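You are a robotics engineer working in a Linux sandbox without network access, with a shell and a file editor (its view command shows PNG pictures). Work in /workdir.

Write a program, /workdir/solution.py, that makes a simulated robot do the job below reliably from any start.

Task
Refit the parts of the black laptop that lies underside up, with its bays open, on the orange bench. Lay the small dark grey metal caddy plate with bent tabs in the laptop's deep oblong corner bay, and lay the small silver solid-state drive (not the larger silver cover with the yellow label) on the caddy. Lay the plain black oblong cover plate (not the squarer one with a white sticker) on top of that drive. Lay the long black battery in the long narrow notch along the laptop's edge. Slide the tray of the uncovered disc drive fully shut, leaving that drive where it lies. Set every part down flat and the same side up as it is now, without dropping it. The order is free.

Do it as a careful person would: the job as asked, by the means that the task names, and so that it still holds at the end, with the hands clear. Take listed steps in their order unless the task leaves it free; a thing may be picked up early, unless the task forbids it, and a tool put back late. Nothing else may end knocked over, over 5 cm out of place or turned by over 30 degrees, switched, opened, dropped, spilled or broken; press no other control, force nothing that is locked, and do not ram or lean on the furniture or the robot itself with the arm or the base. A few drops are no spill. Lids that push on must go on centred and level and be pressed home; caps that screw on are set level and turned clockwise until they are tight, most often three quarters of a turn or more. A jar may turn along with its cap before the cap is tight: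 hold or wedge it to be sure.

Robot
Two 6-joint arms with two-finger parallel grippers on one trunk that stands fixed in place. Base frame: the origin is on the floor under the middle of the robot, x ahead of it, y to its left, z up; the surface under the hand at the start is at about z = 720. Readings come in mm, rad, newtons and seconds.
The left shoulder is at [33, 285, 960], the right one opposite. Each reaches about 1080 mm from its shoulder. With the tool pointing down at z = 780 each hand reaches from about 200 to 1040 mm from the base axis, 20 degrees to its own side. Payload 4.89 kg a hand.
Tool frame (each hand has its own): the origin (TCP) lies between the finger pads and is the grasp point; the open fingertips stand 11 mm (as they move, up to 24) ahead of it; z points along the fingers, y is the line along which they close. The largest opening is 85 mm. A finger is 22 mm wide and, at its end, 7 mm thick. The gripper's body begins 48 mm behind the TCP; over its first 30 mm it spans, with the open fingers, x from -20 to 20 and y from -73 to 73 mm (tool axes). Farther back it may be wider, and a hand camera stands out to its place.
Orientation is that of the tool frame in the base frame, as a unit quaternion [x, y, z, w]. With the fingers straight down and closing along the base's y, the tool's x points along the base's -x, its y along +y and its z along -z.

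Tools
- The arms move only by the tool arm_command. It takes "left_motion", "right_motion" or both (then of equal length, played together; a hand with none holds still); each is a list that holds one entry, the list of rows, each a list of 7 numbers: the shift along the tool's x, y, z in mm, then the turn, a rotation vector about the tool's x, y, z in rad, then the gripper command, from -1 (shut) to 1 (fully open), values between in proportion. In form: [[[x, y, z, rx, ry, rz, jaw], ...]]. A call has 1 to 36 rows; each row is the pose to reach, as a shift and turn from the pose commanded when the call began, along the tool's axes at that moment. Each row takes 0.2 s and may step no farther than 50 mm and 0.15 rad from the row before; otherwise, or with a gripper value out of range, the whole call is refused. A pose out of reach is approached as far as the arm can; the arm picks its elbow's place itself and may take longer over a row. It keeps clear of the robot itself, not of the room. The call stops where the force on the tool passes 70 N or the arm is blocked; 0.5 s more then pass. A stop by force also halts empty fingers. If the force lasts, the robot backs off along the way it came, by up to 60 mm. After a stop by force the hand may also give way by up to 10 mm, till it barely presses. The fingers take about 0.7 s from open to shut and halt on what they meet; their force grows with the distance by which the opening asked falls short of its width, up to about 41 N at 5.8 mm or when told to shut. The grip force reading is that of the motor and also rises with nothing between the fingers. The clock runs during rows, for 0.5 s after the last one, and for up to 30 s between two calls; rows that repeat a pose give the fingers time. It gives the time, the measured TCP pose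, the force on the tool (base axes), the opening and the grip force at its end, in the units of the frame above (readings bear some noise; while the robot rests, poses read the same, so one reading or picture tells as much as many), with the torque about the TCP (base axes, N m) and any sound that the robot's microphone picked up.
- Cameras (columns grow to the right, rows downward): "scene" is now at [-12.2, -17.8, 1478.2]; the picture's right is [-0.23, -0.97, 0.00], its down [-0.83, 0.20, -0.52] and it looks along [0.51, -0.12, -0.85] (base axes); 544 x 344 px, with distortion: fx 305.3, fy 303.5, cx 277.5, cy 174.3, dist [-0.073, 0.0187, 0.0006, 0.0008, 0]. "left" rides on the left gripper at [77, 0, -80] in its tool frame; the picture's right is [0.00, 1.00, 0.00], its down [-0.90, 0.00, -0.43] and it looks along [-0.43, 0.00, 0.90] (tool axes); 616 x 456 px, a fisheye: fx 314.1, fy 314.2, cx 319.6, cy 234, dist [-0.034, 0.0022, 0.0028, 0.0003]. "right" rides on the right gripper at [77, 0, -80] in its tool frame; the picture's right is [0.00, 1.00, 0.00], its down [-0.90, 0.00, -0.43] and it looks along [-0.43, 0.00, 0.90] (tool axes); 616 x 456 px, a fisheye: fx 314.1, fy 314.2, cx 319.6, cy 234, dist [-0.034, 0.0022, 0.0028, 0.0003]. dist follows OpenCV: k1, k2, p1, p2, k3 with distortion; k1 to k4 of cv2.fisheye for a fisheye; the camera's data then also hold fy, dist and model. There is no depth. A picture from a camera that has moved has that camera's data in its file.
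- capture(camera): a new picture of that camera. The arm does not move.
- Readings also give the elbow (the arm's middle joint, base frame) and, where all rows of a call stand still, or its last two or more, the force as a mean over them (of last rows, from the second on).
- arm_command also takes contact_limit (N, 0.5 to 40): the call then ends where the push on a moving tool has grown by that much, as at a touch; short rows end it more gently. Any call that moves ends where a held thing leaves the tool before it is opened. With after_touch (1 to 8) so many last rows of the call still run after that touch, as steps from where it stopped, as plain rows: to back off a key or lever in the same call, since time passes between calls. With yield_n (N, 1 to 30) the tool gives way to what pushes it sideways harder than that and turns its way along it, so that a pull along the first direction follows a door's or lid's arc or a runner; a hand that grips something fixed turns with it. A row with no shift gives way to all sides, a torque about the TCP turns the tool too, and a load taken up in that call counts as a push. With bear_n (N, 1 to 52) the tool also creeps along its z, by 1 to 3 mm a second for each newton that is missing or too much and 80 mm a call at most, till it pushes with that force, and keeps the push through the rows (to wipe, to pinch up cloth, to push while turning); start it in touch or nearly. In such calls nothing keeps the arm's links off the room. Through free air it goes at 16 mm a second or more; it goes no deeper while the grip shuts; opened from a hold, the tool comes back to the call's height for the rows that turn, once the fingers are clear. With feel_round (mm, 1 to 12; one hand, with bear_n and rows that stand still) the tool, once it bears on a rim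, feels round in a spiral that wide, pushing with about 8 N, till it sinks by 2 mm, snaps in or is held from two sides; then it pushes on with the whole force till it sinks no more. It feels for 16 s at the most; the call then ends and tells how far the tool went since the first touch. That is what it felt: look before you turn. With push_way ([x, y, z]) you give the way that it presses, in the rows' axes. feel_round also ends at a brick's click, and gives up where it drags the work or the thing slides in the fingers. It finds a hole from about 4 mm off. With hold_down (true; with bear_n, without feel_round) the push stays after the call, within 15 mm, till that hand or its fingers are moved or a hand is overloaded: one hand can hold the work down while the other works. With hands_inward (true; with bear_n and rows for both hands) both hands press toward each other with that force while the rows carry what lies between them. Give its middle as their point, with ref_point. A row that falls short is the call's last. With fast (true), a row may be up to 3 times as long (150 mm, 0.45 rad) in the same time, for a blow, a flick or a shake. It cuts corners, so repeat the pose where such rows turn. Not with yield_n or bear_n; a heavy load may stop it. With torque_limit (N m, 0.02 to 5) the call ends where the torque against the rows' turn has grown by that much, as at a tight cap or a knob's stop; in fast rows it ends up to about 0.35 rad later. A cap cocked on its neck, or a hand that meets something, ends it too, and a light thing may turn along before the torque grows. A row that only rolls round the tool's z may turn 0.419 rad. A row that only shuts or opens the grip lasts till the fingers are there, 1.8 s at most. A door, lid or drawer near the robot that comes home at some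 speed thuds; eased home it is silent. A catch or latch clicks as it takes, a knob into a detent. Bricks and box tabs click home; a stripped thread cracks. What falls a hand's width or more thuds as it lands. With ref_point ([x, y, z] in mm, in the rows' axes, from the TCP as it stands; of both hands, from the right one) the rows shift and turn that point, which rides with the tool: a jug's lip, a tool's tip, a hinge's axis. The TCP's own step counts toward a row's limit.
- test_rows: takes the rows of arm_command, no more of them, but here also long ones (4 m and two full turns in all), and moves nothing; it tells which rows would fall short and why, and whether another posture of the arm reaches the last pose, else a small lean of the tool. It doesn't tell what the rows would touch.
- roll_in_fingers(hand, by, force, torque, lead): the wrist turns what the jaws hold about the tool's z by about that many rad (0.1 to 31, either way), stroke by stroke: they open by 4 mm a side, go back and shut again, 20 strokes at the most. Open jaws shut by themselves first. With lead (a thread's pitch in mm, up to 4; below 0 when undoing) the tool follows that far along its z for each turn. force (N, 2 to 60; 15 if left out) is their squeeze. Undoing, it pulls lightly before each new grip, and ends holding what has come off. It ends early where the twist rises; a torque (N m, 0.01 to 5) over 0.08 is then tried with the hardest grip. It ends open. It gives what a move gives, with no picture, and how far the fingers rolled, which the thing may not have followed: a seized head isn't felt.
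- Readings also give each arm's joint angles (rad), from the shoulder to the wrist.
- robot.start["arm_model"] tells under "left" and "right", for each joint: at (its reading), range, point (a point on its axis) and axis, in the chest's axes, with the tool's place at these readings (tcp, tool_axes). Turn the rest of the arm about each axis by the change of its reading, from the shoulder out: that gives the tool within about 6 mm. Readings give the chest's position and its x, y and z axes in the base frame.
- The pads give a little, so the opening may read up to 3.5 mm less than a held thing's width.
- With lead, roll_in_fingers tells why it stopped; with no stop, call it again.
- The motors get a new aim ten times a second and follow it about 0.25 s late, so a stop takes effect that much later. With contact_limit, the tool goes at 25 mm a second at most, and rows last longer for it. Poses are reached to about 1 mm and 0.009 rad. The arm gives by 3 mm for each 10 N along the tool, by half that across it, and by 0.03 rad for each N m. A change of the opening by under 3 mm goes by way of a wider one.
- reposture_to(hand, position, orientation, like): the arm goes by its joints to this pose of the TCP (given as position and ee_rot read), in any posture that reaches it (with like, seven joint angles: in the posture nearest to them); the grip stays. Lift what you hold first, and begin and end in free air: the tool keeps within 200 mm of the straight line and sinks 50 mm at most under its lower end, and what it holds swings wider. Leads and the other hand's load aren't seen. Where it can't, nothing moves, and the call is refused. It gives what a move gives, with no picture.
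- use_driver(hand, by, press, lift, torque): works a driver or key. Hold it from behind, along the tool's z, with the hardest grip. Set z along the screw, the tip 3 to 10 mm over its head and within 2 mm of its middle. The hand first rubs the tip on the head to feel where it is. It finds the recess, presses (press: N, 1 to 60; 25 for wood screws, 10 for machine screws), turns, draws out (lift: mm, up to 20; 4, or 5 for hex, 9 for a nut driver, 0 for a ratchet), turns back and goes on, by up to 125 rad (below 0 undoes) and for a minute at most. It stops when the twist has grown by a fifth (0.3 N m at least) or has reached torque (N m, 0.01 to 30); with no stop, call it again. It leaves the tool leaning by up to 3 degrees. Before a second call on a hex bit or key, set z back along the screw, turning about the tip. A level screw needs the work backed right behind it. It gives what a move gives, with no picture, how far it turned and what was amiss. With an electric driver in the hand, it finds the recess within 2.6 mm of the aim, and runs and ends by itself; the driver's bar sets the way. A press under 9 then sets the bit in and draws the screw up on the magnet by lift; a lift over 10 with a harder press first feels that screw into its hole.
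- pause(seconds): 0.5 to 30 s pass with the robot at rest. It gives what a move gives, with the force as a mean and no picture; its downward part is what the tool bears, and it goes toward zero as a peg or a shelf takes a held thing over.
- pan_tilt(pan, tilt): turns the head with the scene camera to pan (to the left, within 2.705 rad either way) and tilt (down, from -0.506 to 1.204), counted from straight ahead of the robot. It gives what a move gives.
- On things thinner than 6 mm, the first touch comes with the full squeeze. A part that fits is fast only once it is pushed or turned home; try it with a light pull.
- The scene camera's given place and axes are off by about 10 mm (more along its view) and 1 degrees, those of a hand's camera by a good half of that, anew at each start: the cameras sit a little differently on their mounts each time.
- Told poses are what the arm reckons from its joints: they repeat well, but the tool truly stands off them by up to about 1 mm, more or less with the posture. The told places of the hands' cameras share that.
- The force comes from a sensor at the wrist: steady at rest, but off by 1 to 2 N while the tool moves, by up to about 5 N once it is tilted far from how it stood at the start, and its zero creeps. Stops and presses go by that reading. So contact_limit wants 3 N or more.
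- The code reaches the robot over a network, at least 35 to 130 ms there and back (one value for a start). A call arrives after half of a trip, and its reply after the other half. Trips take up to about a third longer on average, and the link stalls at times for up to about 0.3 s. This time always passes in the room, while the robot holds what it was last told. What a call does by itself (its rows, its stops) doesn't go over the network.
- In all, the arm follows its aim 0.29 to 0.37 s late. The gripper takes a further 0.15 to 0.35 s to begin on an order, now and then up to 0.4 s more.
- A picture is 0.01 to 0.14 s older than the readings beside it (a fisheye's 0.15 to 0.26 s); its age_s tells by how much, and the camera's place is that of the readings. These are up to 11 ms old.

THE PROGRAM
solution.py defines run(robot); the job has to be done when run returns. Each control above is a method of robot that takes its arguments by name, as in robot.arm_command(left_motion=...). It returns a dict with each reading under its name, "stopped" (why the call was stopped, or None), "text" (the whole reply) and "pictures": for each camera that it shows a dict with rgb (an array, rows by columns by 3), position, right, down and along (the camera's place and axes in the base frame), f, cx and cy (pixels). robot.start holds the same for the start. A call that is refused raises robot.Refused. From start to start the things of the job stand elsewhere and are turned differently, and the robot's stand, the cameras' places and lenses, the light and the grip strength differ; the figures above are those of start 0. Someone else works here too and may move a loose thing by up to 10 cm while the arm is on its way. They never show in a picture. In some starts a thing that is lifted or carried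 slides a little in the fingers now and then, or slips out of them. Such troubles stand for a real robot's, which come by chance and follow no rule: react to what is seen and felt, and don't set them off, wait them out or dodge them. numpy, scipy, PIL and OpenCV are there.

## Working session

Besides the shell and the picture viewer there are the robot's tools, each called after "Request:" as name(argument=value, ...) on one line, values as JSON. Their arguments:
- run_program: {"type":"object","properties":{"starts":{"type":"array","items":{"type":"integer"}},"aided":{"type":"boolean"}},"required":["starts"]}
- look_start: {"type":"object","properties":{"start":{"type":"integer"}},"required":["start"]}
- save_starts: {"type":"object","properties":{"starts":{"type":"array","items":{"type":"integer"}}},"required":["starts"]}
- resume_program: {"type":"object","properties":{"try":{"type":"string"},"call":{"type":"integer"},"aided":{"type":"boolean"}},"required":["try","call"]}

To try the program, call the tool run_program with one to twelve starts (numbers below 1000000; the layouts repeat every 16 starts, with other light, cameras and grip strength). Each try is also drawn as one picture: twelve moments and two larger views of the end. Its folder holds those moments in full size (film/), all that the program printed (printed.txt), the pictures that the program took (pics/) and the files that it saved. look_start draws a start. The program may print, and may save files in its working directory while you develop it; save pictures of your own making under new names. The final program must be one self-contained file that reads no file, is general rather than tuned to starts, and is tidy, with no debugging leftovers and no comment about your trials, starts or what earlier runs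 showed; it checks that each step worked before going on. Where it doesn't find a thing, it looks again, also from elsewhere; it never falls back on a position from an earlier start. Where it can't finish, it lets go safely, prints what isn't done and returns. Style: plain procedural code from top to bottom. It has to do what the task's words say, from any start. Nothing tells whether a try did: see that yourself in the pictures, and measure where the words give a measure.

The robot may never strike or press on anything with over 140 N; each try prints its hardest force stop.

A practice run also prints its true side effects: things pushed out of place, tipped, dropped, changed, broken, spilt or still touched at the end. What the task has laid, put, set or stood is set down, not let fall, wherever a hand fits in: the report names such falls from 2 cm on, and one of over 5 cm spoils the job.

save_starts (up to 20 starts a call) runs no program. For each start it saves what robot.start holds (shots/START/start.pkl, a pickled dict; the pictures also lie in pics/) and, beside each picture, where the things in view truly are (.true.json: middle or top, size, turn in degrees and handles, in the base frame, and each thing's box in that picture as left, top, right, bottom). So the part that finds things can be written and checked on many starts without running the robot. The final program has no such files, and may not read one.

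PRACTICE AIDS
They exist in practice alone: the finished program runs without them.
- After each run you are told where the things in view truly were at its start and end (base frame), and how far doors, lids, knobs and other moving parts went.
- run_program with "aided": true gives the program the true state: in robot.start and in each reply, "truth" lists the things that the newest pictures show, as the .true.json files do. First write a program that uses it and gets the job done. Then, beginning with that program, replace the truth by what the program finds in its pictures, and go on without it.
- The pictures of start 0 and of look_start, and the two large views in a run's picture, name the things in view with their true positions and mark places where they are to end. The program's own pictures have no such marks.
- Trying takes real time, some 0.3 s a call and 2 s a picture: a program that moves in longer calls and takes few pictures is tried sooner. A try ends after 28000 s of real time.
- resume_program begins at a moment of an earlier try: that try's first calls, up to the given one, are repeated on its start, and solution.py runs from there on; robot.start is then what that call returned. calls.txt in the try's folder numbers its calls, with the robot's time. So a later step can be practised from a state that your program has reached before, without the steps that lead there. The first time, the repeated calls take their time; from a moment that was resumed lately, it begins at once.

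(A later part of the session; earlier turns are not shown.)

```bash
cd /workdir && wc -l main.py && sed -n 1,420p main.py
```

```text
797 main.py
"""Refit a laptop's battery, caddy, solid-state drive and cover plate, and shut its disc tray.

Things are found by fitting edge models to pictures from the left hand's camera, whose mount is
first calibrated on the laptop. Heights are felt by touch. The left hand moves the parts and pushes
the tray while the right hand steadies the disc drive.

Lengths are in mm and angles in degrees. A pose is a 4 x 4 matrix, in the base frame unless said
otherwise. A thing's own frame has x along its length and z up, with z = 0 at its top.
"""
import math

import cv2
import numpy as np
from scipy.spatial.transform import Rotation

GAMMA = 2.2          # of the cameras
WIDE = 85.0          # the gripper's largest opening
SURE = 0.68          # agreement from which a model counts as found
PARK = (700, -400, 1120)
SURVEY = [(400, 170), (400, -170), (650, -200), (720, 60), (900, 40), (650, 300)]

MOUNT = np.zeros(6)  # correction of the left camera's place (mm) and axes (rad), in its own axes
STATE = {}           # the robot, its last readings and what is known of the bench


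class Trouble(Exception):
    """A step didn't work; it may be tried again."""


# ---------------------------------------------------------------- poses

def shift(x=0.0, y=0.0, z=0.0):
    pose = np.eye(4)
    pose[:3, 3] = x, y, z
    return pose


def turn(axis, degrees):
    pose = np.eye(4)
    pose[:3, :3] = Rotation.from_euler(axis, degrees, degrees=True).as_matrix()
    return pose


def nudge(six):
    """The pose made of a shift and a rotation vector (rad)."""
    pose = shift(*six[:3])
    pose[:3, :3] = Rotation.from_rotvec(six[3:6]).as_matrix()
    return pose


def between(a, b):
    """The shift and rotation vector (rad) that lead from pose a to pose b, in the axes of a."""
    step = np.linalg.inv(a) @ b
    return np.r_[step[:3, 3], Rotation.from_matrix(step[:3, :3]).as_rotvec()]


def apply(pose, points):
    return np.asarray(points, float) @ pose[:3, :3].T + pose[:3, 3]


def heading(pose):
    return math.degrees(math.atan2(pose[1, 0], pose[0, 0]))


def tilt(pose):
    return math.degrees(math.acos(np.clip(pose[2, 2], -1, 1)))


def levelled(pose):
    return shift(*pose[:3, 3]) @ turn("z", heading(pose))


def at_height(pose, z):
    return shift(z=z - pose[2, 3]) @ pose


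def wrap(angle, middle=0.0, period=360.0):
    return (angle - middle + period / 2) % period + middle - period / 2


def pointing_down(position, yaw, lean=0.0):
    """A tool pose with the fingers down, their tips leaning toward the direction yaw."""
    return shift(*position) @ turn("z", yaw) @ turn("y", 180 - lean)


def tips(opening):
    """How far the fingertips stand ahead of the TCP."""
    return np.interp(opening, [0, 20, 40, 55, 70, 76, 81.3, 85.1], [23.5, 23.8, 22.4, 19.7, 15.9, 14.2, 12.4, 10.6])


# ---------------------------------------------------------------- what the things look like

def chain(corners, z, wall=0.0, sign=0):
    """Edges from corner to corner at height z, with the inside on their left and a wall of that
    depth under them. sign is 1 if the inside is the brighter side, -1 if the darker, 0 if either."""
    return [(np.r_[a, z], np.r_[b, z], wall, sign) for a, b in zip(corners, corners[1:])]


def disc(x, y, radius, z, sign):
    return chain([(x + radius * math.cos(a), y + radius * math.sin(a)) for a in np.linspace(0, 2 * np.pi, 9) + np.pi / 8], z, sign=sign)


def patch(x0, x1, y0, y1, z, wall=0.0, sign=0):
    return chain([(x0, y0), (x1, y0), (x1, y1), (x0, y1), (x0, y0)], z, wall, sign)


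def model(name, box, tone, edges, **handling):
    """A thing whose body fills box = (x0, x1, y0, y1, z0, z1), with samples along its edges."""
    rows = []
    for a, b, wall, sign in edges:
        length = np.linalg.norm(b - a) - 2
        along = (b - a) / (length + 2)
        count = max(1, round(length / 4))
        rows += [[*(a + along * (1 + (k + 0.5) * length / count)), *along, length / count, wall, sign] for k in range(count)]
    rows = np.array(rows)
    radius = math.hypot(box[1] - box[0], box[3] - box[2]) / 2
    return dict(handling, name=name, box=box, radius=radius, tone=tone, point=rows[:, :3], along=rows[:, 3:6],
                out=np.cross(rows[:, 3:6], [0, 0, 1]), length=rows[:, 6], wall=rows[:, 7], sign=rows[:, 8])


def corners_of(box):
    return np.array([[x, y, z] for x in box[:2] for y in box[2:4] for z in box[4:]], float)


# The laptop's origin is over the middle of the corner bay; the battery notch is on its -y side.
LAPTOP = model("laptop", (-66.5, 267, -179.6, 48.2, -32, 0), "grey", [
    *chain([(266, 48.2), (-66.5, 48.2), (-66.5, -88)], -0.3, 29),                       # outline
    *chain([(224, -179.4), (267, -179.4), (267, -108)], -0.5, 28),
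    *chain([(-62, -179.3), (10, -179.3)], -0.5, 26),
    *chain([(30, -179.9), (205, -179.9)], -17.3),                                       # notch
    *chain([(221, -129.5), (16, -129.5)], 0.5, sign=-1),
    *chain([(-57.3, 39), (-57.3, -39)], 0, sign=-1),                                    # rims of the bays
    *chain([(56.6, -41), (56.6, -106)], 0.5, sign=-1),
    *[edge for x in (-27.2, 2.8, 32.8)                                                  # pads in the bay
      for edge in chain([(x, 38), (x, 26.5), (x + 11.7, 26.5), (x + 11.7, 38)], -11.7, sign=1)],
    *patch(-49.2, -42.5, 18.6, 30.2, -8.6, sign=1), *patch(-55.2, -45.5, -5.5, 6.2, -3.5, sign=1),
    *patch(76.9, 81.7, 3.4, 19.2, -2.5, sign=1), *patch(87, 102.4, -30.4, -24, -2.8, sign=1),   # connectors
    *patch(58.9, 65.6, -32.5, -22.8, -3.5, sign=1),
    *patch(83.1, 93.4, -96.2, -44.3, -3.8, sign=1), *chain([(101.3, -37), (101.3, -98)], -4.8, sign=1),   # memory
    *patch(105.9, 111.7, -105.7, -34.8, -1.6, sign=1)])

# The tray slides along the drive's x, and their frames coincide when it is shut.
DRIVE = model("disc drive", (-64, 64, -64, 64, -11, 0), "grey", [
    *chain([(63, 63.9), (-38.3, 63.9), (-64.2, 39.5), (-64.2, -30.4), (-41.6, -64.8), (63, -64.8)], 0, sign=1),
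    *patch(-55.3, -48.1, -22.8, 23.6, -5.3, sign=-1)])
TRAY = model("disc tray", (-38, 69.2, -61, 61, -11, 0), "grey", [
    *chain([(-19.1, 14.2), (-20.7, -8.4), (-4.6, -22.1), (15, -18.1), (56.5, 37), (32.2, 56), (-19.1, 14.2)], -3.6, sign=1)])

# A part is gripped across its width with the fingertips at depth under its top. Its home is given in
# the laptop's frame, where the fingertips can sink no lower than rim. It may go in turned by any of flips.
BATTERY = model("battery", (-102, 102, -20.4, 27.1, -20, 0), "dark", [
    *chain([(-66, 20.4), (-101.8, 20.4), (-101.8, -20.4), (101.8, -20.4), (101.8, 20.4)], -1, 20),
    *chain([(95, 27.1), (-57, 27.1)], -6.5, 14),
    *patch(30.2, 80.6, -16.7, -4.4, 0, sign=1), *disc(43.2, 3.85, 5.3, 0, 1), *disc(54.6, 3.85, 5.3, 0, 1)],     # its marks
    width=41, depth=5.5, home=(118.5, -159.3, 3), rim=-4, flips=[0])
CADDY = model("caddy", (-47.5, 47.5, -37, 37, -5.5, 0), "dark", [
    *chain([(-47, -37), (47, -37)], 0, 5.5), *chain([(47, 37), (-47, 37)], 0, 5.5), *chain([(47.4, -21), (47.4, 25)], 0),
    *chain([(-47.4, 37), (-47.4, 6)], 0), *chain([(-47.4, -6), (-47.4, -37)], 0), *chain([(-46, -28.3), (45, -28.3)], 0, sign=1),
    *patch(-54.3, -46.3, -5, 5, 0.2), *patch(46.3, 54.3, 26.2, 36.2, 0.2), *patch(46.3, 54.3, -32.2, -22.2, 0.2)],
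    width=74, depth=5.5, home=(1.5, -0.4, -8), rim=0, flips=[0, 180])
SSD = model("solid-state drive", (-50, 50, -35, 35, -7, 0), "silver", [
    *chain([(49.8, 28), (49.8, 35), (-49.8, 35), (-49.8, -35), (49.8, -35), (49.8, -23)], 0, 7),
    *chain([(45.1, -21), (45.1, 26)], 0), *patch(-39.3, 33.8, -24.6, 24.4, 0, sign=1)],
    width=70, depth=7, home=(4.5, -0.4, -1), rim=0, flips=[0, 180])
COVER = model("cover plate", (-72, 72, -38, 38, -3, 0), "dark", patch(-72.2, 72.2, -38.1, 38.1, 0, 2),
              width=76, depth=3, home=(17, -0.4, 2), rim=0, flips=[0, 180])


# ---------------------------------------------------------------- measuring in pictures

def make_view(picture, tool_pose, opening):
    told = shift(*picture["position"])
    u, _, vt = np.linalg.svd(np.array([picture["right"], picture["down"], picture["along"]], float).T)
    told[:3, :3] = u @ vt
    light = cv2.GaussianBlur((picture["rgb"].astype(np.float32) / 255) ** GAMMA, (0, 0), 0.6)
    return dict(picture, told=told, light=light, image=255 * light ** (1 / GAMMA), tool=tool_pose, opening=opening)


def eye(view, mount=MOUNT):
    return view["told"] @ nudge(mount)


def project(view, points, mount=MOUNT):
    """The pixels of points in a hand camera's fisheye picture."""
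    q = apply(np.linalg.inv(eye(view, mount)), points)
    radius = np.hypot(q[..., 0], q[..., 1]) + 1e-9
    angle = np.arctan2(radius, q[..., 2])
    scale = angle * np.polyval([*view["dist"][3::-1], 1], np.minimum(angle, 1.5) ** 2) / radius
    return np.stack([view["f"] * q[..., 0] * scale + view["cx"], view["fy"] * q[..., 1] * scale + view["cy"]], -1)


def sample(image, pixels, how=cv2.INTER_LINEAR):
    pixels = pixels.astype(np.float32)
    return cv2.remap(image, pixels[..., 0], pixels[..., 1], how, borderMode=cv2.BORDER_REPLICATE)


def clear_mask(view, hidden_by=()):
    """Where a picture shows the room, and neither the gripper nor the given (thing, pose) pairs."""
    rows, columns = view["image"].shape[:2]
    mask = np.zeros((rows, columns), np.uint8)
    cv2.circle(mask, (columns // 2, rows // 2), int(0.49 * columns), 1, -1)
    mask[:3], mask[-22:] = 0, 0
    half, tip = view["opening"] / 2, tips(view["opening"])
    solids = [apply(pose, corners_of(thing["box"])) for thing, pose in hidden_by]
    for side in (-1, 1):
        pad = corners_of((-11, 11, side * half, side * (half + 8), tip - 38, tip))
        link = np.r_[corners_of((-14, 18, side * (half + 6), side * (half + 22), tip - 48, tip - 38)),
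                     corners_of((-14, 18, side * 12, side * (half / 2 + 52), -80, -65))]
        solids += [apply(view["tool"], pad), apply(view["tool"], link)]
    for solid in solids:
        a, b = np.triu_indices(len(solid))
        hull = cv2.convexHull(project(view, (solid[a] + solid[b]) / 2).astype(np.int32))
        cv2.fillConvexPoly(mask, hull, 0)
        cv2.polylines(mask, [hull], True, 0, 7)
    return mask


def match_edges(view, thing, pose, reach, mask):
    """For each sample of a thing's edges, the best edge in the picture within reach pixels across it."""
    point = thing["point"].copy()
    wall_seen = np.sum((between(pose, eye(view))[:3] - point) * thing["out"], 1) > 0
    point[:, 2] -= thing["wall"] * wall_seen
    middle, along, out = (project(view, apply(pose, point + step)) for step in (0, thing["along"], thing["out"]))
    along, out = along - middle, out - middle
    across = np.c_[-along[:, 1], along[:, 0]] / np.linalg.norm(along, axis=1)[:, None]
    across *= np.sign(np.sum(across * out, 1))[:, None]
    steps = np.arange(-reach - 1, reach + 1.01, 0.5)
    spots = middle[:, None] + across[:, None] * steps[:, None]
    stroke = (along * thing["length"][:, None])[:, None]
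    profile = sum(sample(view["light"], spots + k * stroke, cv2.INTER_CUBIC) for k in (-0.4, -0.2, 0, 0.2, 0.4)) / 5
    slope = profile[:, :-2] - profile[:, 2:]
    sign = thing["sign"][:, None]
    strength = np.where(sign == 0, np.sqrt(np.mean(slope ** 2, 2)), sign * slope.mean(2))
    inner, offsets, rows = strength[:, 1:-1], steps[2:-2], np.arange(len(point))
    peaks = (inner >= strength[:, :-2]) & (inner > strength[:, 2:])
    best = np.argmax(peaks * inner * np.exp(-(offsets / reach) ** 2), 1)
    before, top, after = (strength[rows, best + k] for k in range(3))
    contrast = 255 / GAMMA * top / np.maximum(profile[rows, best + 2].mean(1), 0.004) ** (1 - 1 / GAMMA)
    visible = sample(mask, middle[:, None], cv2.INTER_NEAREST)[:, 0] > 0
    found = visible & peaks[rows, best] & (contrast > 1.5)
    offset = found * (offsets[best] + 0.25 * (after - before) / np.maximum(2 * top - before - after, 1e-9))
    return dict(view=view, point=point, pixel=middle + across * offset[:, None], across=across, offset=offset,
                zoom=np.linalg.norm(along, axis=1), visible=visible, weight=found * contrast / (np.abs(contrast) + 6))


def solve(matches, pose, prior, slack, scale):
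    """Robust least squares for a pose, drawn toward prior as tightly as the six numbers of slack say.
    With twelve numbers, the last six are the slack of the camera's mount, which is corrected too."""
    def misfit(x):
        mount = x[6:] if len(x) > 6 else MOUNT
        return np.concatenate([np.sum((project(m["view"], apply(prior @ nudge(x), m["point"]), mount) - m["pixel"]) * m["across"], 1)
                               for m in matches])

    unit = np.resize([1, 1, 1, *np.radians([1, 1, 1])], len(slack))
    stiffness = (unit * slack) ** -2
    weight = np.concatenate([m["weight"] for m in matches])
    x = np.r_[between(prior, pose), MOUNT][:len(slack)]
    for soften in (3, 2, 1, 1):
        error = misfit(x)
        jacobian = np.array([misfit(x + step) - error for step in np.diag(0.01 * unit)]) / (0.01 * unit[:, None])
        weighted = jacobian * weight / (1 + (error / (scale * soften)) ** 2) ** 2
        x -= np.linalg.solve(weighted @ jacobian.T + np.diag(stiffness), weighted @ error + stiffness * x)
    if len(x) > 6:
        MOUNT[:] = x[6:]
    return prior @ nudge(x)


def likeness(colours, tone):
    """From 0 to 1, how well colours suit a thing that is "dark", "silver" or any "grey"."""
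    high, low = colours.max(-1), colours.min(-1)
    grey = np.clip((0.45 - (high - low) / (high + 25)) / 0.2, 0, 1)
    return grey * np.clip(dict(grey=1, dark=(190 - low) / 50, silver=(low - 70) / 50)[tone], 0, 1)


def agreement(view, thing, pose, mask):
    """From 0 to 1, how well a picture bears out a thing's colour and its edges on every side."""
    match = match_edges(view, thing, pose, 4, mask)
    good = np.minimum(2 * match["weight"], 1) * np.exp(-(match["offset"] / np.maximum(0.8, 0.4 * match["zoom"])) ** 4)
    side = np.round(np.arctan2(thing["out"][:, 1], thing["out"][:, 0]) / (np.pi / 2)).astype(int) % 4
    edges = np.prod((np.bincount(side, good) + 1) / (np.bincount(side, match["visible"]) + 2)) ** 0.25
    x0, x1, y0, y1 = thing["box"][:4]
    x, y = np.meshgrid(np.linspace(x0 + 8, x1 - 8, 12), np.linspace(y0 + 8, y1 - 8, 8))
    pixels = project(view, apply(pose, np.dstack([x, y, 0 * x])))
    colours, clear = sample(view["image"], pixels), sample(mask, pixels, cv2.INTER_NEAREST) + 1e-6
    colour = np.average(likeness(colours, thing["tone"]), weights=clear)
    pattern = np.average(np.abs(np.diff(colours.mean(2))), weights=clear[:, 1:] * clear[:, :-1])
    plain = np.clip((22 - pattern) / 10, 0, 1) if thing is COVER else 1
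    return edges * min(1.0, colour / 0.7) * plain


def fit(view, thing, pose, slack, hidden_by=(), reaches=(8, 4)):
    """Fit a thing to the edges in a picture, starting from pose. Gives its pose and the agreement.
    A long reach (pixels) finds edges farther off, and a short one isn't drawn to the rims of shadows."""
    if thing is LAPTOP:
        hidden_by = [*hidden_by, *((part, pose @ shift(*part["home"])) for part in STATE["placed"])]
    mask = clear_mask(view, hidden_by)
    fits = []
    for first in reaches:
        found = pose
        for reach in np.round(np.geomspace(first, 2, 3 + (first > 6))):
            found = solve([match_edges(view, thing, found, reach, mask)], found, pose, slack, reach / 2.5)
        fits.append((found, agreement(view, thing, found, mask)))
    return best_of(fits)


def best_of(fits):
    return max(fits, key=lambda pair: pair[1])


def candidates(view, thing, centre, radius, yaws, cell):
    """The likeliest level poses of a thing within radius of centre, by matching its edges and its
    colour in the picture as seen from straight above, with pixels of size cell."""
    half = int(np.linalg.norm(corners_of(thing["box"])[:, :2], axis=1).max() / cell) + 6
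    span = np.arange(-int(radius / cell) - half, int(radius / cell) + half + 1) * cell
    x, y = np.meshgrid(span, span)
    pixels = project(view, np.dstack([x, y, 0 * x]) + centre)
    clear = cv2.erode(sample(clear_mask(view), pixels, cv2.INTER_NEAREST), np.ones((3, 3)))
    top = sample(view["image"], pixels)
    gx, gy = (cv2.Sobel(np.sqrt(top + 4), -1, k, 1 - k) for k in (1, 0))
    power = np.sum(gx ** 2 + gy ** 2, 2) + 20
    maps = np.dstack([np.sum(gx ** 2 - gy ** 2, 2) / power, np.sum(2 * gx * gy, 2) / power, likeness(top, thing["tone"]) - 0.5])
    maps = cv2.GaussianBlur((maps * clear[..., None]).astype(np.float32), (0, 0), 0.8)
    x0, x1, y0, y1 = thing["box"][:4]
    grid = np.dstack(np.meshgrid(*[np.arange(-half, half + 1) * cell] * 2))
    best = np.full((len(span) - 2 * half,) * 2, -1.0)
    best_yaw = np.zeros_like(best)
    for yaw in yaws:
        spin = turn("z", yaw)[:2, :2]
        template = np.zeros((2 * half + 1, 2 * half + 1, 3), np.float32)
        column, row = np.round(thing["point"][:, :2] @ spin.T / cell).astype(int).T + half
        double = 2 * (np.arctan2(thing["out"][:, 1], thing["out"][:, 0]) + math.radians(yaw))
        np.add.at(template, (row, column), np.c_[np.cos(double), np.sin(double), 0 * double] / len(double))
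        u, v = np.moveaxis(grid @ spin, 2, 0)
        outside = np.maximum.reduce([x0 - u, u - x1, y0 - v, v - y1])
        body, surround = outside < -2, (outside > 2) & (outside < 10)
        template[..., 2] = body / body.sum() - 0.6 * surround / surround.sum()
        score = cv2.matchTemplate(maps, template, cv2.TM_CCORR)
        best_yaw[score > best] = yaw
        best = np.maximum(best, score)
    poses = []
    for _ in range(4):
        row, column = np.unravel_index(np.argmax(best), best.shape)
        poses.append(shift(span[column + half], span[row + half]) @ shift(*centre) @ turn("z", best_yaw[row, column]))
        cv2.circle(best, (int(column), int(row)), 5, -1.0, -1)
    return poses


def refine(view, part, pose, slack):
    """Fit a part from several starts: tilted, and end for end, as its outline is much the same that way."""
    changes = [shift(), *(shift(x) @ turn("z", 180) for x in (-5, 0, 5)), *(turn(axis, a) for axis in "xy" for a in (-9, 9))]
    for needed in (0.45, 0.55, 1):
        pose, sure = best_of(fit(view, part, pose @ change, slack) for change in changes)
        if not needed < sure < 0.85:
            break
    return pose, sure


def locate(view, thing, centre, radius, yaws, slack=(5, 5, 5, 4, 4, 3)):
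    """Search a picture for a thing within radius of centre. Gives its pose and the agreement."""
    poses = candidates(view, thing, np.array(centre, float), radius, yaws, 1.5 + radius / 200)
    if "home" not in thing:
        return best_of(fit(view, thing, pose, slack) for pose in poses)
    pose, _ = best_of(fit(view, thing, pose @ turn("z", flip), slack) for pose in poses for flip in (0, 180))
    return refine(view, thing, pose, slack)


# ---------------------------------------------------------------- moving

def tool(hand):
    pose = shift(*STATE["reading"][hand + "_position"])
    pose[:3, :3] = Rotation.from_quat(STATE["reading"][hand + "_ee_rot"]).as_matrix()
    return pose


def gap():
    return STATE["reading"]["left_opening"]


def outward(position):
    """The direction in which the left arm stretches to a place; its wrist turns best about this yaw."""
    x, y = np.subtract(position[:2], STATE["arm_base"])
    return math.degrees(math.atan2(y, x))


def wrist_yaw(pose):
    return wrap(math.degrees(math.atan2(-pose[0, 1], pose[1, 1])), outward(pose[:3, 3]) + 10)


def stops_to(hand, goal):
    """The way to goal; a long swing of the left wrist goes the way round that its range allows."""
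    start = tool(hand)
    swing = wrist_yaw(goal) - wrist_yaw(start)
    if hand == "right" or abs(swing) < 150:
        return [goal]
    return [shift(*(start[:3, 3] + goal[:3, 3]) / 2) @ turn("z", swing / 2) @ shift(*-start[:3, 3]) @ start, goal]


def reachable(goal):
    """Whether the left hand can get to goal, with some room both outward and inward."""
    margin = turn("z", outward(goal[:3, 3]))[:3, 0] * 12
    stops = stops_to("left", goal) + [shift(*margin) @ goal, shift(*-margin) @ goal]
    rows = [[*map(float, between(tool("left"), stop)), 1.0] for stop in stops]
    return "short" not in STATE["robot"].test_rows(left_motion=[rows])["text"]


def rows_for(way, step):
    return math.ceil(max(np.linalg.norm(way[:3]) / step, np.linalg.norm(way[3:]) / 0.13, 1))


def drive_to(hand, goal, step, **options):
    """Go straight to goal in rows of step mm at most. Gives why the hand stopped early, or None."""
    start = tool(hand)
    way = between(start, goal)
    legs = math.ceil(rows_for(way, step) / 32)
    for leg in range(1, legs + 1):
        rest = between(tool(hand), start @ nudge(way * leg / legs))
        count = rows_for(rest, step)
        rows = [[*map(float, rest * min(k / count, 1)), STATE["jaw"][hand]] for k in range(1, min(count + 2, 36) + 1)]
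        STATE["reading"] = STATE["robot"].arm_command(**{hand + "_motion": [rows]}, **options)
        if STATE["reading"]["stopped"]:
```

```bash
cd /workdir && sed -n 420,820p main.py; cat dbg.py; cat rep.sh; cat ed.py
```

```text
        if STATE["reading"]["stopped"]:
            return STATE["reading"]["stopped"]
    return None


def move(hand, goal, step=42.0, exact=False):
    """Move through free air; an exact move ends with a correction."""
    for stop in stops_to(hand, goal) + [goal] * exact:
        stopped = drive_to(hand, stop, step)
        if stopped and "left the tool" in stopped and STATE["jaw"][hand] > -1:
            stopped = drive_to(hand, stop, step)    # open fingers that spring back read as a loss
        if stopped:
            raise Trouble(stopped)
    if exact and np.linalg.norm(between(tool(hand), goal)[:3]) > 2:
        raise Trouble("the hand fell short of its goal")


def touch(hand, goal, step=0.8, force=3):
    """Creep toward goal. Tells whether something was met on the way."""
    return drive_to(hand, goal, step, contact_limit=force) is not None


def set_jaw(hand, opening):
    jaw = float(np.clip(2 * opening / WIDE - 1, -1, 1))
    if jaw != STATE["jaw"][hand]:
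        STATE["jaw"][hand] = jaw
        STATE["reading"] = STATE["robot"].arm_command(**{hand + "_motion": [[[0.0] * 6 + [jaw]] * 4]})


def rise(hand, z):
    if tool(hand)[2, 3] < z - 3:
        move(hand, at_height(tool(hand), z), step=25)


def travel(hand, goal, opening):
    """Take an empty hand to goal at a height that clears what lies on the bench."""
    safe = STATE["bench"] + 115
    rise(hand, safe)
    set_jaw(hand, opening)
    move(hand, at_height(goal, max(goal[2, 3], safe)))
    if goal[2, 3] < safe:
        move(hand, goal, step=25)


def feel_top(hand, spot):
    """Set the shut fingertips on a surface near the tool pose spot. Gives the height at which they met it, or None."""
    above = spot @ shift(z=-tips(0))
    travel(hand, shift(z=25) @ above, 0)
    if touch(hand, shift(z=6) @ above, step=2.5) or touch(hand, shift(z=-8) @ above):
        return (tool(hand) @ shift(z=tips(0)))[2, 3]
    return None


def snap():
    return make_view(STATE["robot"].capture(camera="left")["pictures"]["left"], tool("left"), gap())


def look(target, distance, yaw, lean=0.0):
    """A picture of target from that distance; the hand leans otherwise where the arm needs it."""
    goals = []
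    for more in (0, 12, -12, 24, -24, 36):
        goal = pointing_down((0, 0, 0), yaw, min(lean + more, 25))
        camera = goal @ STATE["camera"]
        goals.append(shift(*target - camera[:3, 3] - distance * camera[:3, 2]) @ goal)
    travel("left", next(filter(reachable, goals), goals[0]), WIDE)
    return snap()


# ---------------------------------------------------------------- finding things

def surveys():
    """Sets of pictures of the whole bench, each with the spot it shows: the set at hand, then new ones from other sides."""
    yield STATE["survey"]
    spots = [np.array([x, y, STATE["bench"]]) for x, y in SURVEY]
    for lap in range(3):
        views = [(spot, look(spot, 380 - 30 * lap, outward(spot) + 30 - 30 * lap, -15)) for spot in spots]
        if lap == 0:
            STATE["survey"] = views
        yield views


def search(view, thing, place, radius, yaws=range(0, 360, 4)):
    """Search a picture for a thing that lies near place, on the bench or on something else there."""
    top = STATE["bench"] - thing["box"][4]
    return best_of(locate(view, thing, (*place[:2], top + lift), radius, yaws) for lift in (0, 30))


def sightings(thing):
    """Poses where a thing may be, likeliest first: as last seen, then from ever new surveys."""
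    if thing["name"] in STATE["seen"]:
        yield STATE["seen"][thing["name"]]
    for views in surveys():
        tried = []
        for pose, sure in sorted((search(view, thing, spot, 240) for spot, view in views), key=lambda pair: -pair[1]):
            if sure > 0.6 and all(np.linalg.norm(pose[:2, 3] - place) > 40 for place in tried):
                tried.append(pose[:2, 3])
                yield pose


def find(thing):
    """The pose of a thing from a close look along it, and that picture."""
    for pose in sightings(thing):
        for _ in range(2):
            middle = apply(pose, corners_of(thing["box"]).mean(0))
            view = look(middle, 150 + thing["radius"], wrap(heading(pose), outward(middle), 180), -5)
            guess, (pose, sure) = pose, best_of([search(view, thing, pose[:3, 3], 130),
                                                 search(view, thing, pose[:3, 3], 40, heading(pose) + np.arange(-20, 21, 4))])
            if sure > SURE:
                STATE["seen"][thing["name"]] = pose
                return pose, view
            if sure < 0.5 or np.linalg.norm((pose - guess)[:2, 3]) < 20:
                break
    raise Trouble(f"the {thing['name']} wasn't found")


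def measure_laptop():
    """Find the laptop, feel its height, and calibrate the camera's mount on it from several sides."""
    laptop = level = levelled(find(LAPTOP)[0])
    slack = [30, 30, 30, 0.1, 0.1, 3, 8, 8, 12, 1, 1, 1]
    matches = []
    for x, y, distance, yaw, lean in [(100, -70, 330, -90, -5), (100, -50, 210, 0, 0), (120, -110, 180, -90, 10),
                                      (140, -70, 210, 180, 0), (40, -10, 150, 180, -10)]:
        view = look(apply(level, (x, y, 0)), distance, heading(level) + yaw, lean)
        seen, sure = locate(view, LAPTOP, laptop[:3, 3], 30, heading(laptop) + np.array([-2, 0, 2]), (10, 10, 10, 1, 1, 3))
        if sure > 0.6:
            matches.append(match_edges(view, LAPTOP, seen, 2, clear_mask(view)))
            for scale in (10, 2):
                laptop = solve(matches, laptop, level, slack, scale)
    if len(matches) < 4:
        raise Trouble("the laptop isn't seen clearly")
    top = feel_top("left", pointing_down(apply(laptop, (-10, -80, 0)), heading(laptop) - 90))
    if top is None:
        raise Trouble("the laptop isn't felt where it was seen")
    slack[2] = 0.05
    for scale in (10, 2):
        laptop = solve(matches, laptop, at_height(level, top), slack, scale)
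    STATE["laptop"], STATE["bench"] = levelled(laptop), top + LAPTOP["box"][4]


def follow_laptop(view, hidden_by):
    """The laptop's pose as a new picture has it."""
    laptop, sure = fit(view, LAPTOP, STATE["laptop"], (2, 2, 0.5, 0.1, 0.1, 0.5), hidden_by, [6])
    if sure < 0.4:
        STATE["laptop"] = None
        raise Trouble("the laptop isn't where it was")
    return laptop


# ---------------------------------------------------------------- the parts

def home_of(part, laptop, like):
    """A part's pose in the laptop, with its ends the way round that is nearest to the pose like."""
    homes = [laptop @ shift(*part["home"]) @ turn("z", flip) for flip in part["flips"]]
    return max(homes, key=lambda home: home[:3, 0] @ like[:3, 0])


def grip_on(part, pose, lean):
    """The tool pose whose fingers take a part across its width, leaning along its length."""
    flip = wrap(heading(pose), outward(pose[:3, 3]), 180) - heading(pose)
    rest = levelled(pose) if tilt(pose) < 2 else pose
    corner = 11 * abs(math.sin(math.radians(lean)))     # a leaning fingertip's corner stands this much lower
    return rest @ pointing_down((0, 0, corner - part["depth"]), flip, lean) @ shift(z=-tips(part["width"]))


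def hover_over(part):
    """Bring the open fingers over a part, following it if it was moved. Gives its pose and the grip."""
    for _ in range(3):
        pose, _ = find(part)
        lean = next((a for a in sorted(range(-36, 33, 4), key=abs) if reachable(grip_on(part, pose, a))), None)
        if lean is None:
            raise Trouble(f"the {part['name']} is out of reach")
        travel("left", shift(z=45) @ grip_on(part, pose, lean), part["width"] + 8)
        touch("left", shift(z=-20) @ tool("left"), step=4, force=5)
        pose, sure = refine(snap(), part, pose, (3, 3, 3, 3, 3, 2))
        if sure > 0.65:
            return pose, grip_on(part, pose, lean)
    raise Trouble(f"the {part['name']} doesn't stay where it was seen")


def drag(way):
    """Press the fingertips on what they touch and slide it along way."""
    move("left", shift(z=-1.5) @ tool("left"))
    touch("left", shift(*way[:2]) @ tool("left"), step=2, force=12)


def make_room(pose, grip):
    """Slide a part sideways, away from the laptop, so that a finger fits in beside it."""
    middle = apply(STATE["laptop"], corners_of(LAPTOP["box"]).mean(0))
    side = pose[:3, 1] * np.sign(pose[:3, 1] @ (pose[:3, 3] - middle))
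    if feel_top("left", shift(*(pose - grip)[:3, 3]) @ grip) is not None:
        drag(25 * side)


def holds(part):
    return STATE["jaw"]["left"] == -1 and abs(gap() - part["width"]) < 4


def pick(part):
    """Take a part and lift it clear. Gives its pose in the tool's frame."""
    pose, grip = hover_over(part)
    advance = tips(part["width"]) - tips(gap())       # the fingertips come forward as they shut
    touched = touch("left", shift(z=10) @ grip, step=4, force=5) or touch("left", shift(z=-advance - 1.5) @ grip)
    short = tool("left")[2, 3] + advance - grip[2, 3] if touched else 0
    if short > part["depth"] / 2 + 1:
        make_room(pose, grip)
        raise Trouble(f"something was in the fingers' way at the {part['name']}")
    move("left", shift(z=short + 0.2) @ grip)
    set_jaw("left", 0)
    in_hand = np.linalg.inv(tool("left")) @ pose
    if not holds(part):
        raise Trouble(f"the {part['name']} isn't between the fingers")
    move("left", shift(z=9) @ tool("left"), step=3)
    return in_hand


def see_in_hand(part, in_hand):
    """Look whether the held part has slid. Gives its pose in the tool's frame, and the picture."""
    if not holds(part):
        raise Trouble(f"the {part['name']} slipped out")
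    view, pose, slack = snap(), tool("left") @ in_hand, (4, 1, 3, 1, 6, 1)
    slid, sure = best_of(fit(view, part, pose @ shift(x) @ turn("y", pitch), slack, reaches=(14, 7))
                         for x, pitch in [(0, 0), (-7, 0), (7, 0), (0, -6), (0, 6)])
    pose, _ = best_of([(pose, 0.65), fit(view, part, pose, slack, reaches=[4]), (slid, sure - 0.1)])
    return np.linalg.inv(tool("left")) @ pose, view


def carry(part, in_hand):
    """Carry a part, low and level, to over its home. Gives its pose in the tool's frame."""
    laptop, thickness = STATE["laptop"], -part["box"][4]
    flip = min(part["flips"], key=lambda a: (laptop @ turn("z", a) @ np.linalg.inv(in_hand))[:3, 1] @ laptop[:3, 1])
    x, y, _ = between(laptop, tool("left") @ in_hand)[:3]
    route = [(*part["home"][:2], 24)]
    if y > 60 + part["radius"]:                       # from in front, the way over the bay passes nothing tall
        route = [(0, 60 + part["radius"], 13), (0, 0, 22)] + route
    rise("left", tool("left")[2, 3] + apply(laptop, route[0])[2] + thickness - (tool("left") @ in_hand)[2, 3])
    for x, y, z in route:
        in_hand, _ = see_in_hand(part, in_hand)
        move("left", laptop @ shift(x, y, z + thickness) @ turn("z", flip) @ np.linalg.inv(in_hand), step=25)
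    return in_hand


def lower(part, in_hand):
    """Line the held part up with its home, lower it till it or the fingers rest, and let go."""
    lowest = max(0, part["rim"] + part["depth"] - part["home"][2])     # how far over its home it may end
    clear = 6 - part["box"][4] - part["home"][2]                       # and where it is clear of the laptop
    for _ in range(6):
        in_hand, view = see_in_hand(part, in_hand)
        pose = tool("left") @ in_hand
        home = home_of(part, follow_laptop(view, [(part, pose)]), pose)
        off, goal = between(home, pose), home @ np.linalg.inv(in_hand)
        lined_up = np.linalg.norm(off[:2]) + abs(off[5]) * part["radius"] < 2
        if lined_up and off[2] < lowest + 2.5:
            set_jaw("left", part["width"] + 5)
            move("left", shift(z=20) @ tool("left"), step=5)
            return
        rise("left", goal[2, 3] + clear)
        move("left", shift(z=clear) @ goal, step=8, exact=True)
        if lined_up:
            touch("left", shift(z=-3) @ goal)
    raise Trouble(f"the {part['name']} doesn't go in")


def settled(part):
    """Whether a part is felt at its height at its home and not seen askew; if it is off, it is slid there."""
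    for _ in range(3):
        home = STATE["laptop"] @ shift(*part["home"])
        view = look(home[:3, 3], 100 + part["radius"], heading(home) + 180, -10)
        home = follow_laptop(view, [(part, home)]) @ shift(*part["home"])
        starts = [home @ shift(x, y, z) @ turn("z", flip) for flip in part["flips"]
                  for x, y, z in [(0, 0, 0), (-6, 0, 4), (6, 0, 4), (0, -5, 4), (0, 5, 4)]]
        pose, sure = best_of(fit(view, part, start, (3, 3, 3, 4, 4, 2)) for start in starts)
        top = feel_top("left", pointing_down(home[:3, 3], heading(home) - 90))
        if top is None or top < home[2, 3] - 1.8:
            return False
        back, skew = (home - pose)[:2, 3], wrap(heading(pose) - heading(home), 0, 180)
        if top < home[2, 3] + 2.2 and (sure < SURE or np.linalg.norm(back) < 6 and abs(skew) < 5):
            return True
        drag(back)
    return False


def refit(part):
    """Lay a part in its home, unless an earlier go has left it there."""
    last = STATE["seen"].get(part["name"])
    near_home = last is not None and np.linalg.norm(last[:2, 3] - apply(STATE["laptop"], part["home"])[:2]) < 50
    if not (near_home and settled(part)):
        in_hand = pick(part)
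        try:
            lower(part, carry(part, in_hand))
        finally:
            STATE["seen"][part["name"]] = at_height(levelled(tool("left") @ in_hand), STATE["laptop"][2, 3])
        if not settled(part):
            raise Trouble(f"the {part['name']} doesn't lie flat in its place")
    STATE["placed"].append(part)


# ---------------------------------------------------------------- the tray

def see_tray():
    """The disc drive's pose and how far its tray stands out."""
    tray, view = find(TRAY)
    tray, _ = fit(view, TRAY, at_height(levelled(tray), STATE["laptop"][2, 3] - DRIVE["box"][4]), (3, 3, 0.3, 0.2, 0.2, 2))
    drive, sure = best_of(fit(view, DRIVE, tray @ shift(-x), (5, 1, 0.3, 0.1, 0.1, 1)) for x in range(0, 100, 6))
    if sure < 0.6:
        raise Trouble("the disc drive isn't seen round its tray")
    return drive, between(drive, tray)[0]


def push_tray(drive, out):
    """Hold the drive down by its rear plate with the right hand, and push the tray home with the left."""
    across = wrap(heading(drive) - 90, 0, 180) - heading(drive)
    pusher = drive @ pointing_down((TRAY["box"][1] + 7, 0, -7), across) @ shift(z=-tips(0))
    along = drive[:3, 0]
    travel("left", shift(*along * (out + 10)) @ shift(z=30) @ pusher, 0)
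    if feel_top("right", drive @ shift(-48, 0, -5.3) @ turn("y", -20) @ pointing_down((0, 0, 0), across)) is None:
        raise Trouble("the disc drive isn't felt where it was seen")
    move("right", shift(z=-2.5) @ tool("right"))
    if touch("left", shift(*along * (out + 10)) @ pusher, step=2):
        raise Trouble("something is in the way in front of the tray")
    touch("left", shift(*along * 8) @ pusher, step=2.5, force=6)
    touch("left", shift(*along * -3) @ pusher, step=0.5, force=4)
    move("left", shift(*along * 8) @ tool("left"), step=4)
    clear_hands()


def shut_tray():
    drive, out = see_tray()
    if out > 1:
        push_tray(drive, out)
        if see_tray()[1] > 1:
            raise Trouble("the tray still stands out")


# ---------------------------------------------------------------- the job

def clear_hands():
    """Set down what the left hand holds, raise both hands and put the right one aside."""
    if STATE["jaw"]["left"] == -1 and gap() > 3:
        touch("left", at_height(tool("left"), STATE["bench"]), step=1.5)
        set_jaw("left", gap() + 6)
    for hand in ("left", "right"):
        rise(hand, STATE["bench"] + 130)
    move("right", pointing_down(PARK, 0))


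def attempt(step, *arguments):
    """Do a step, trying again after trouble. Tells whether it was done."""
    for _ in range(5):
        try:
            clear_hands()
            if STATE["laptop"] is None:
                measure_laptop()
            step(*arguments)
            return True
        except (Trouble, STATE["robot"].Refused) as trouble:
            print("Trouble:", trouble)
    return False


def run(robot):
    start = robot.start
    STATE.update(robot=robot, reading=start, jaw=dict(left=1.0, right=1.0), bench=720.0, laptop=None,
                 arm_base=start["arm_model"]["left"]["point"][0][:2], survey=[], seen={}, placed=[])
    STATE["camera"] = np.linalg.inv(tool("left")) @ make_view(start["pictures"]["left"], tool("left"), WIDE)["told"]
    MOUNT[:] = 0

    undone = [] if attempt(shut_tray) else ["the disc tray isn't shut"]
    attempt(refit, BATTERY)
    for part in (CADDY, SSD, COVER):
        if not attempt(refit, part):
            break
    placed = [part["name"] for part in STATE["placed"]]
    undone += [f"the {part['name']} isn't in place" for part in (BATTERY, CADDY, SSD, COVER) if part["name"] not in placed]
    try:
        clear_hands()
    except (Trouble, robot.Refused) as trouble:
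        undone.append(f"the hands aren't clear ({trouble})")
    print("Not done: " + "; ".join(undone) if undone else "All parts are in place and the tray is shut.")


# ================================================================ development only
import pickle as _pk, time as _tm
np.set_printoptions(precision=1, suppress=True, linewidth=200)
_N = dict(calls=0, snaps=0, known={}, depth=0)
_NAMES = ('disk caddy', 'solid-state drive', 'service cover', 'laptop battery', 'disc drive', 'opened laptop', 'disc tray')
_LOG = []
def _log(*a):
    _LOG.append(' '.join(map(str, (_N['calls'], STATE.get('reading', {}).get('time_s'), *a))))
    open('log.txt', 'w').write('\n'.join(_LOG) + '\n')
def _P(p): return np.r_[p[:3, 3], heading(p), tilt(p)]
class _Spy:
    def __init__(s, robot): s.robot = robot; s.start = robot.start; s.Refused = robot.Refused
    def __getattr__(s, n):
        def f(**kw):
            r = getattr(s.robot, n)(**kw); _N['calls'] += 1
            for t in r.get('truth') or []:
                if t['name'] in _NAMES:
                    k = (t['centre'], t.get('yaw'), t.get('tilt'), t.get('now'))
                    if _N['known'].get(t['name']) != k:
                        h = (np.linalg.inv(tool('left') if 'left_position' not in r else shift(*r['left_position']) @ nudge([0, 0, 0, *Rotation.from_quat(r['left_ee_rot']).as_rotvec()])) @ [*t['centre'], 1])[:3]
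                        _log('      T', t['name'], *k, 'inhand', h)
                    _N['known'][t['name']] = k
            if n == 'arm_command':
                h = 'left' if 'left_motion' in kw else 'right'
                if r.get('stopped') or 'contact_limit' in kw:
                    _log('   touch', h, r[h + '_position'], r[h + '_force'], r[h + '_opening'], (r['stopped'] or '-')[:50])
                for line in r['text'].split('\n'):
                    if 'short' in line or 'sound' in line or 'heard' in line: _log('   TEXT', line[:200])
            return r
        return f
def _wrap(name, show):
    f = globals()[name]
    def g(*a, **k):
        _N['depth'] += 1
        try: r = f(*a, **k)
        except Trouble as e:
            _log(name, 'TROUBLE', e); raise
        finally: _N['depth'] -= 1
        s = show(r, *a, **k)
        if s is not None: _log(name, *s)
        return r
    globals()[name] = g
def _snap(r):
    _N['snaps'] += 1
    _pk.dump(dict(pic={k: v for k, v in r.items() if k not in ('light', 'image')}, mount=MOUNT.copy(), laptop=STATE['laptop'], known=dict(_N['known'])), open('v%03d.pkl' % _N['snaps'], 'wb'))
    return ('v%03d' % _N['snaps'], tool('left')[:3, 3], round(wrist_yaw(tool('left'))))
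_wrap('snap', _snap)
_wrap('locate', lambda r, v, t, c, rad, *a: (t['name'], rad, _P(r[0]), round(r[1], 2)) if rad < 200 or r[1] > 0.55 else None)
_bo = best_of
def best_of(fits):
    r = _bo(fits); _N['sure'] = round(r[1], 2); return r
_ft = fit
def fit(*a, **k):
    r = _ft(*a, **k); _N['fit'] = round(r[1], 2); return r
def _six(x): return np.r_[x[:3], np.degrees(x[3:])]
_wrap('measure_laptop', lambda r: (_P(STATE['laptop']), _six(MOUNT), _N['fit']))
_wrap('follow_laptop', lambda r, *a: (_six(between(STATE['laptop'], r)), _N['fit']))
_wrap('hover_over', lambda r, p: (p['name'], _P(r[0]), _N['sure'], 'lean', round(180 - tilt(r[1]))))
_wrap('pick', lambda r, p: (p['name'], r[:3, 3], gap()))
_wrap('see_in_hand', lambda r, p, h: ('change', _six(between(h, r[0])), _N['sure'], gap(), 'off', _six(between(home_of(p, STATE['laptop'], tool('left') @ r[0]), tool('left') @ r[0]))))
_wrap('feel_top', lambda r, h, s: (h, None) if r is None else (h, round(r, 1), 'rel', round(r - s[2, 3], 1)))
_wrap('settled', lambda r, p: (p['name'], r))
_wrap('lower', lambda r, p, h: (p['name'],))
_wrap('see_tray', lambda r: (_P(r[0]), round(r[1], 2), _N['sure']))
_run = run
def run(robot):
    t = _tm.time()
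    _run(_Spy(robot))
    print('robot time', STATE['reading']['time_s'], 'calls', _N['calls'], 'real', round(_tm.time() - t))
#!/bin/bash
# short report on runs
for r in "$@"; do echo "== $r: $(tr '\n' '|' < $r/printed.txt)"; grep -h "TROUBLE\|TEXT" $r/log.txt | cut -c1-170 | head -12
python3 - $r <<'PY'
import re,sys,numpy as np
L=open(sys.argv[1]+'/log.txt').read().split('\n'); out=[]
for l in L:
    m=re.search(r'hover_over ([a-z \-]+) \[(.*?)\] ([\d.]+) lean (\d+)',l)
    if m: out.append(f"{m[1][:3]} {m[3]} L{m[4]}")
    m=re.search(r'see_in_hand change \[(.*?)\] ([\d.]+)',l)
    if m:
        x=np.array(m[1].split(),float)
        if abs(x).max()>1.6: out.append(f"slid{x}{m[2]}@{l.split()[0]}")
    m=re.search(r'settled (.*) (True|False)',l)
    if m: out.append(m[2][0])
    m=re.search(r'see_tray \[.*\] (.*)',l)
    if m: out.append('tray '+m[1])
print('  ',' | '.join(out))
PY
done
class Ed:
    def __init__(s,f='main.py'): s.f=f; s.s=open(f).read()
    def rep(s,a,b):
        assert s.s.count(a)==1,(s.s.count(a),a); s.s=s.s.replace(a,b)
    def fn(s,name,text):
        i=s.s.index('def %s('%name); j=s.s.find('\n\n\n',i); j=len(s.s)-1 if j<0 else j
        s.s=s.s[:i]+text.strip('\n')+s.s[j:]
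    def save(s):
        open(s.f,'w').write(s.s); open('solution.py','w').write(s.s+open('dbg.py').read())
```

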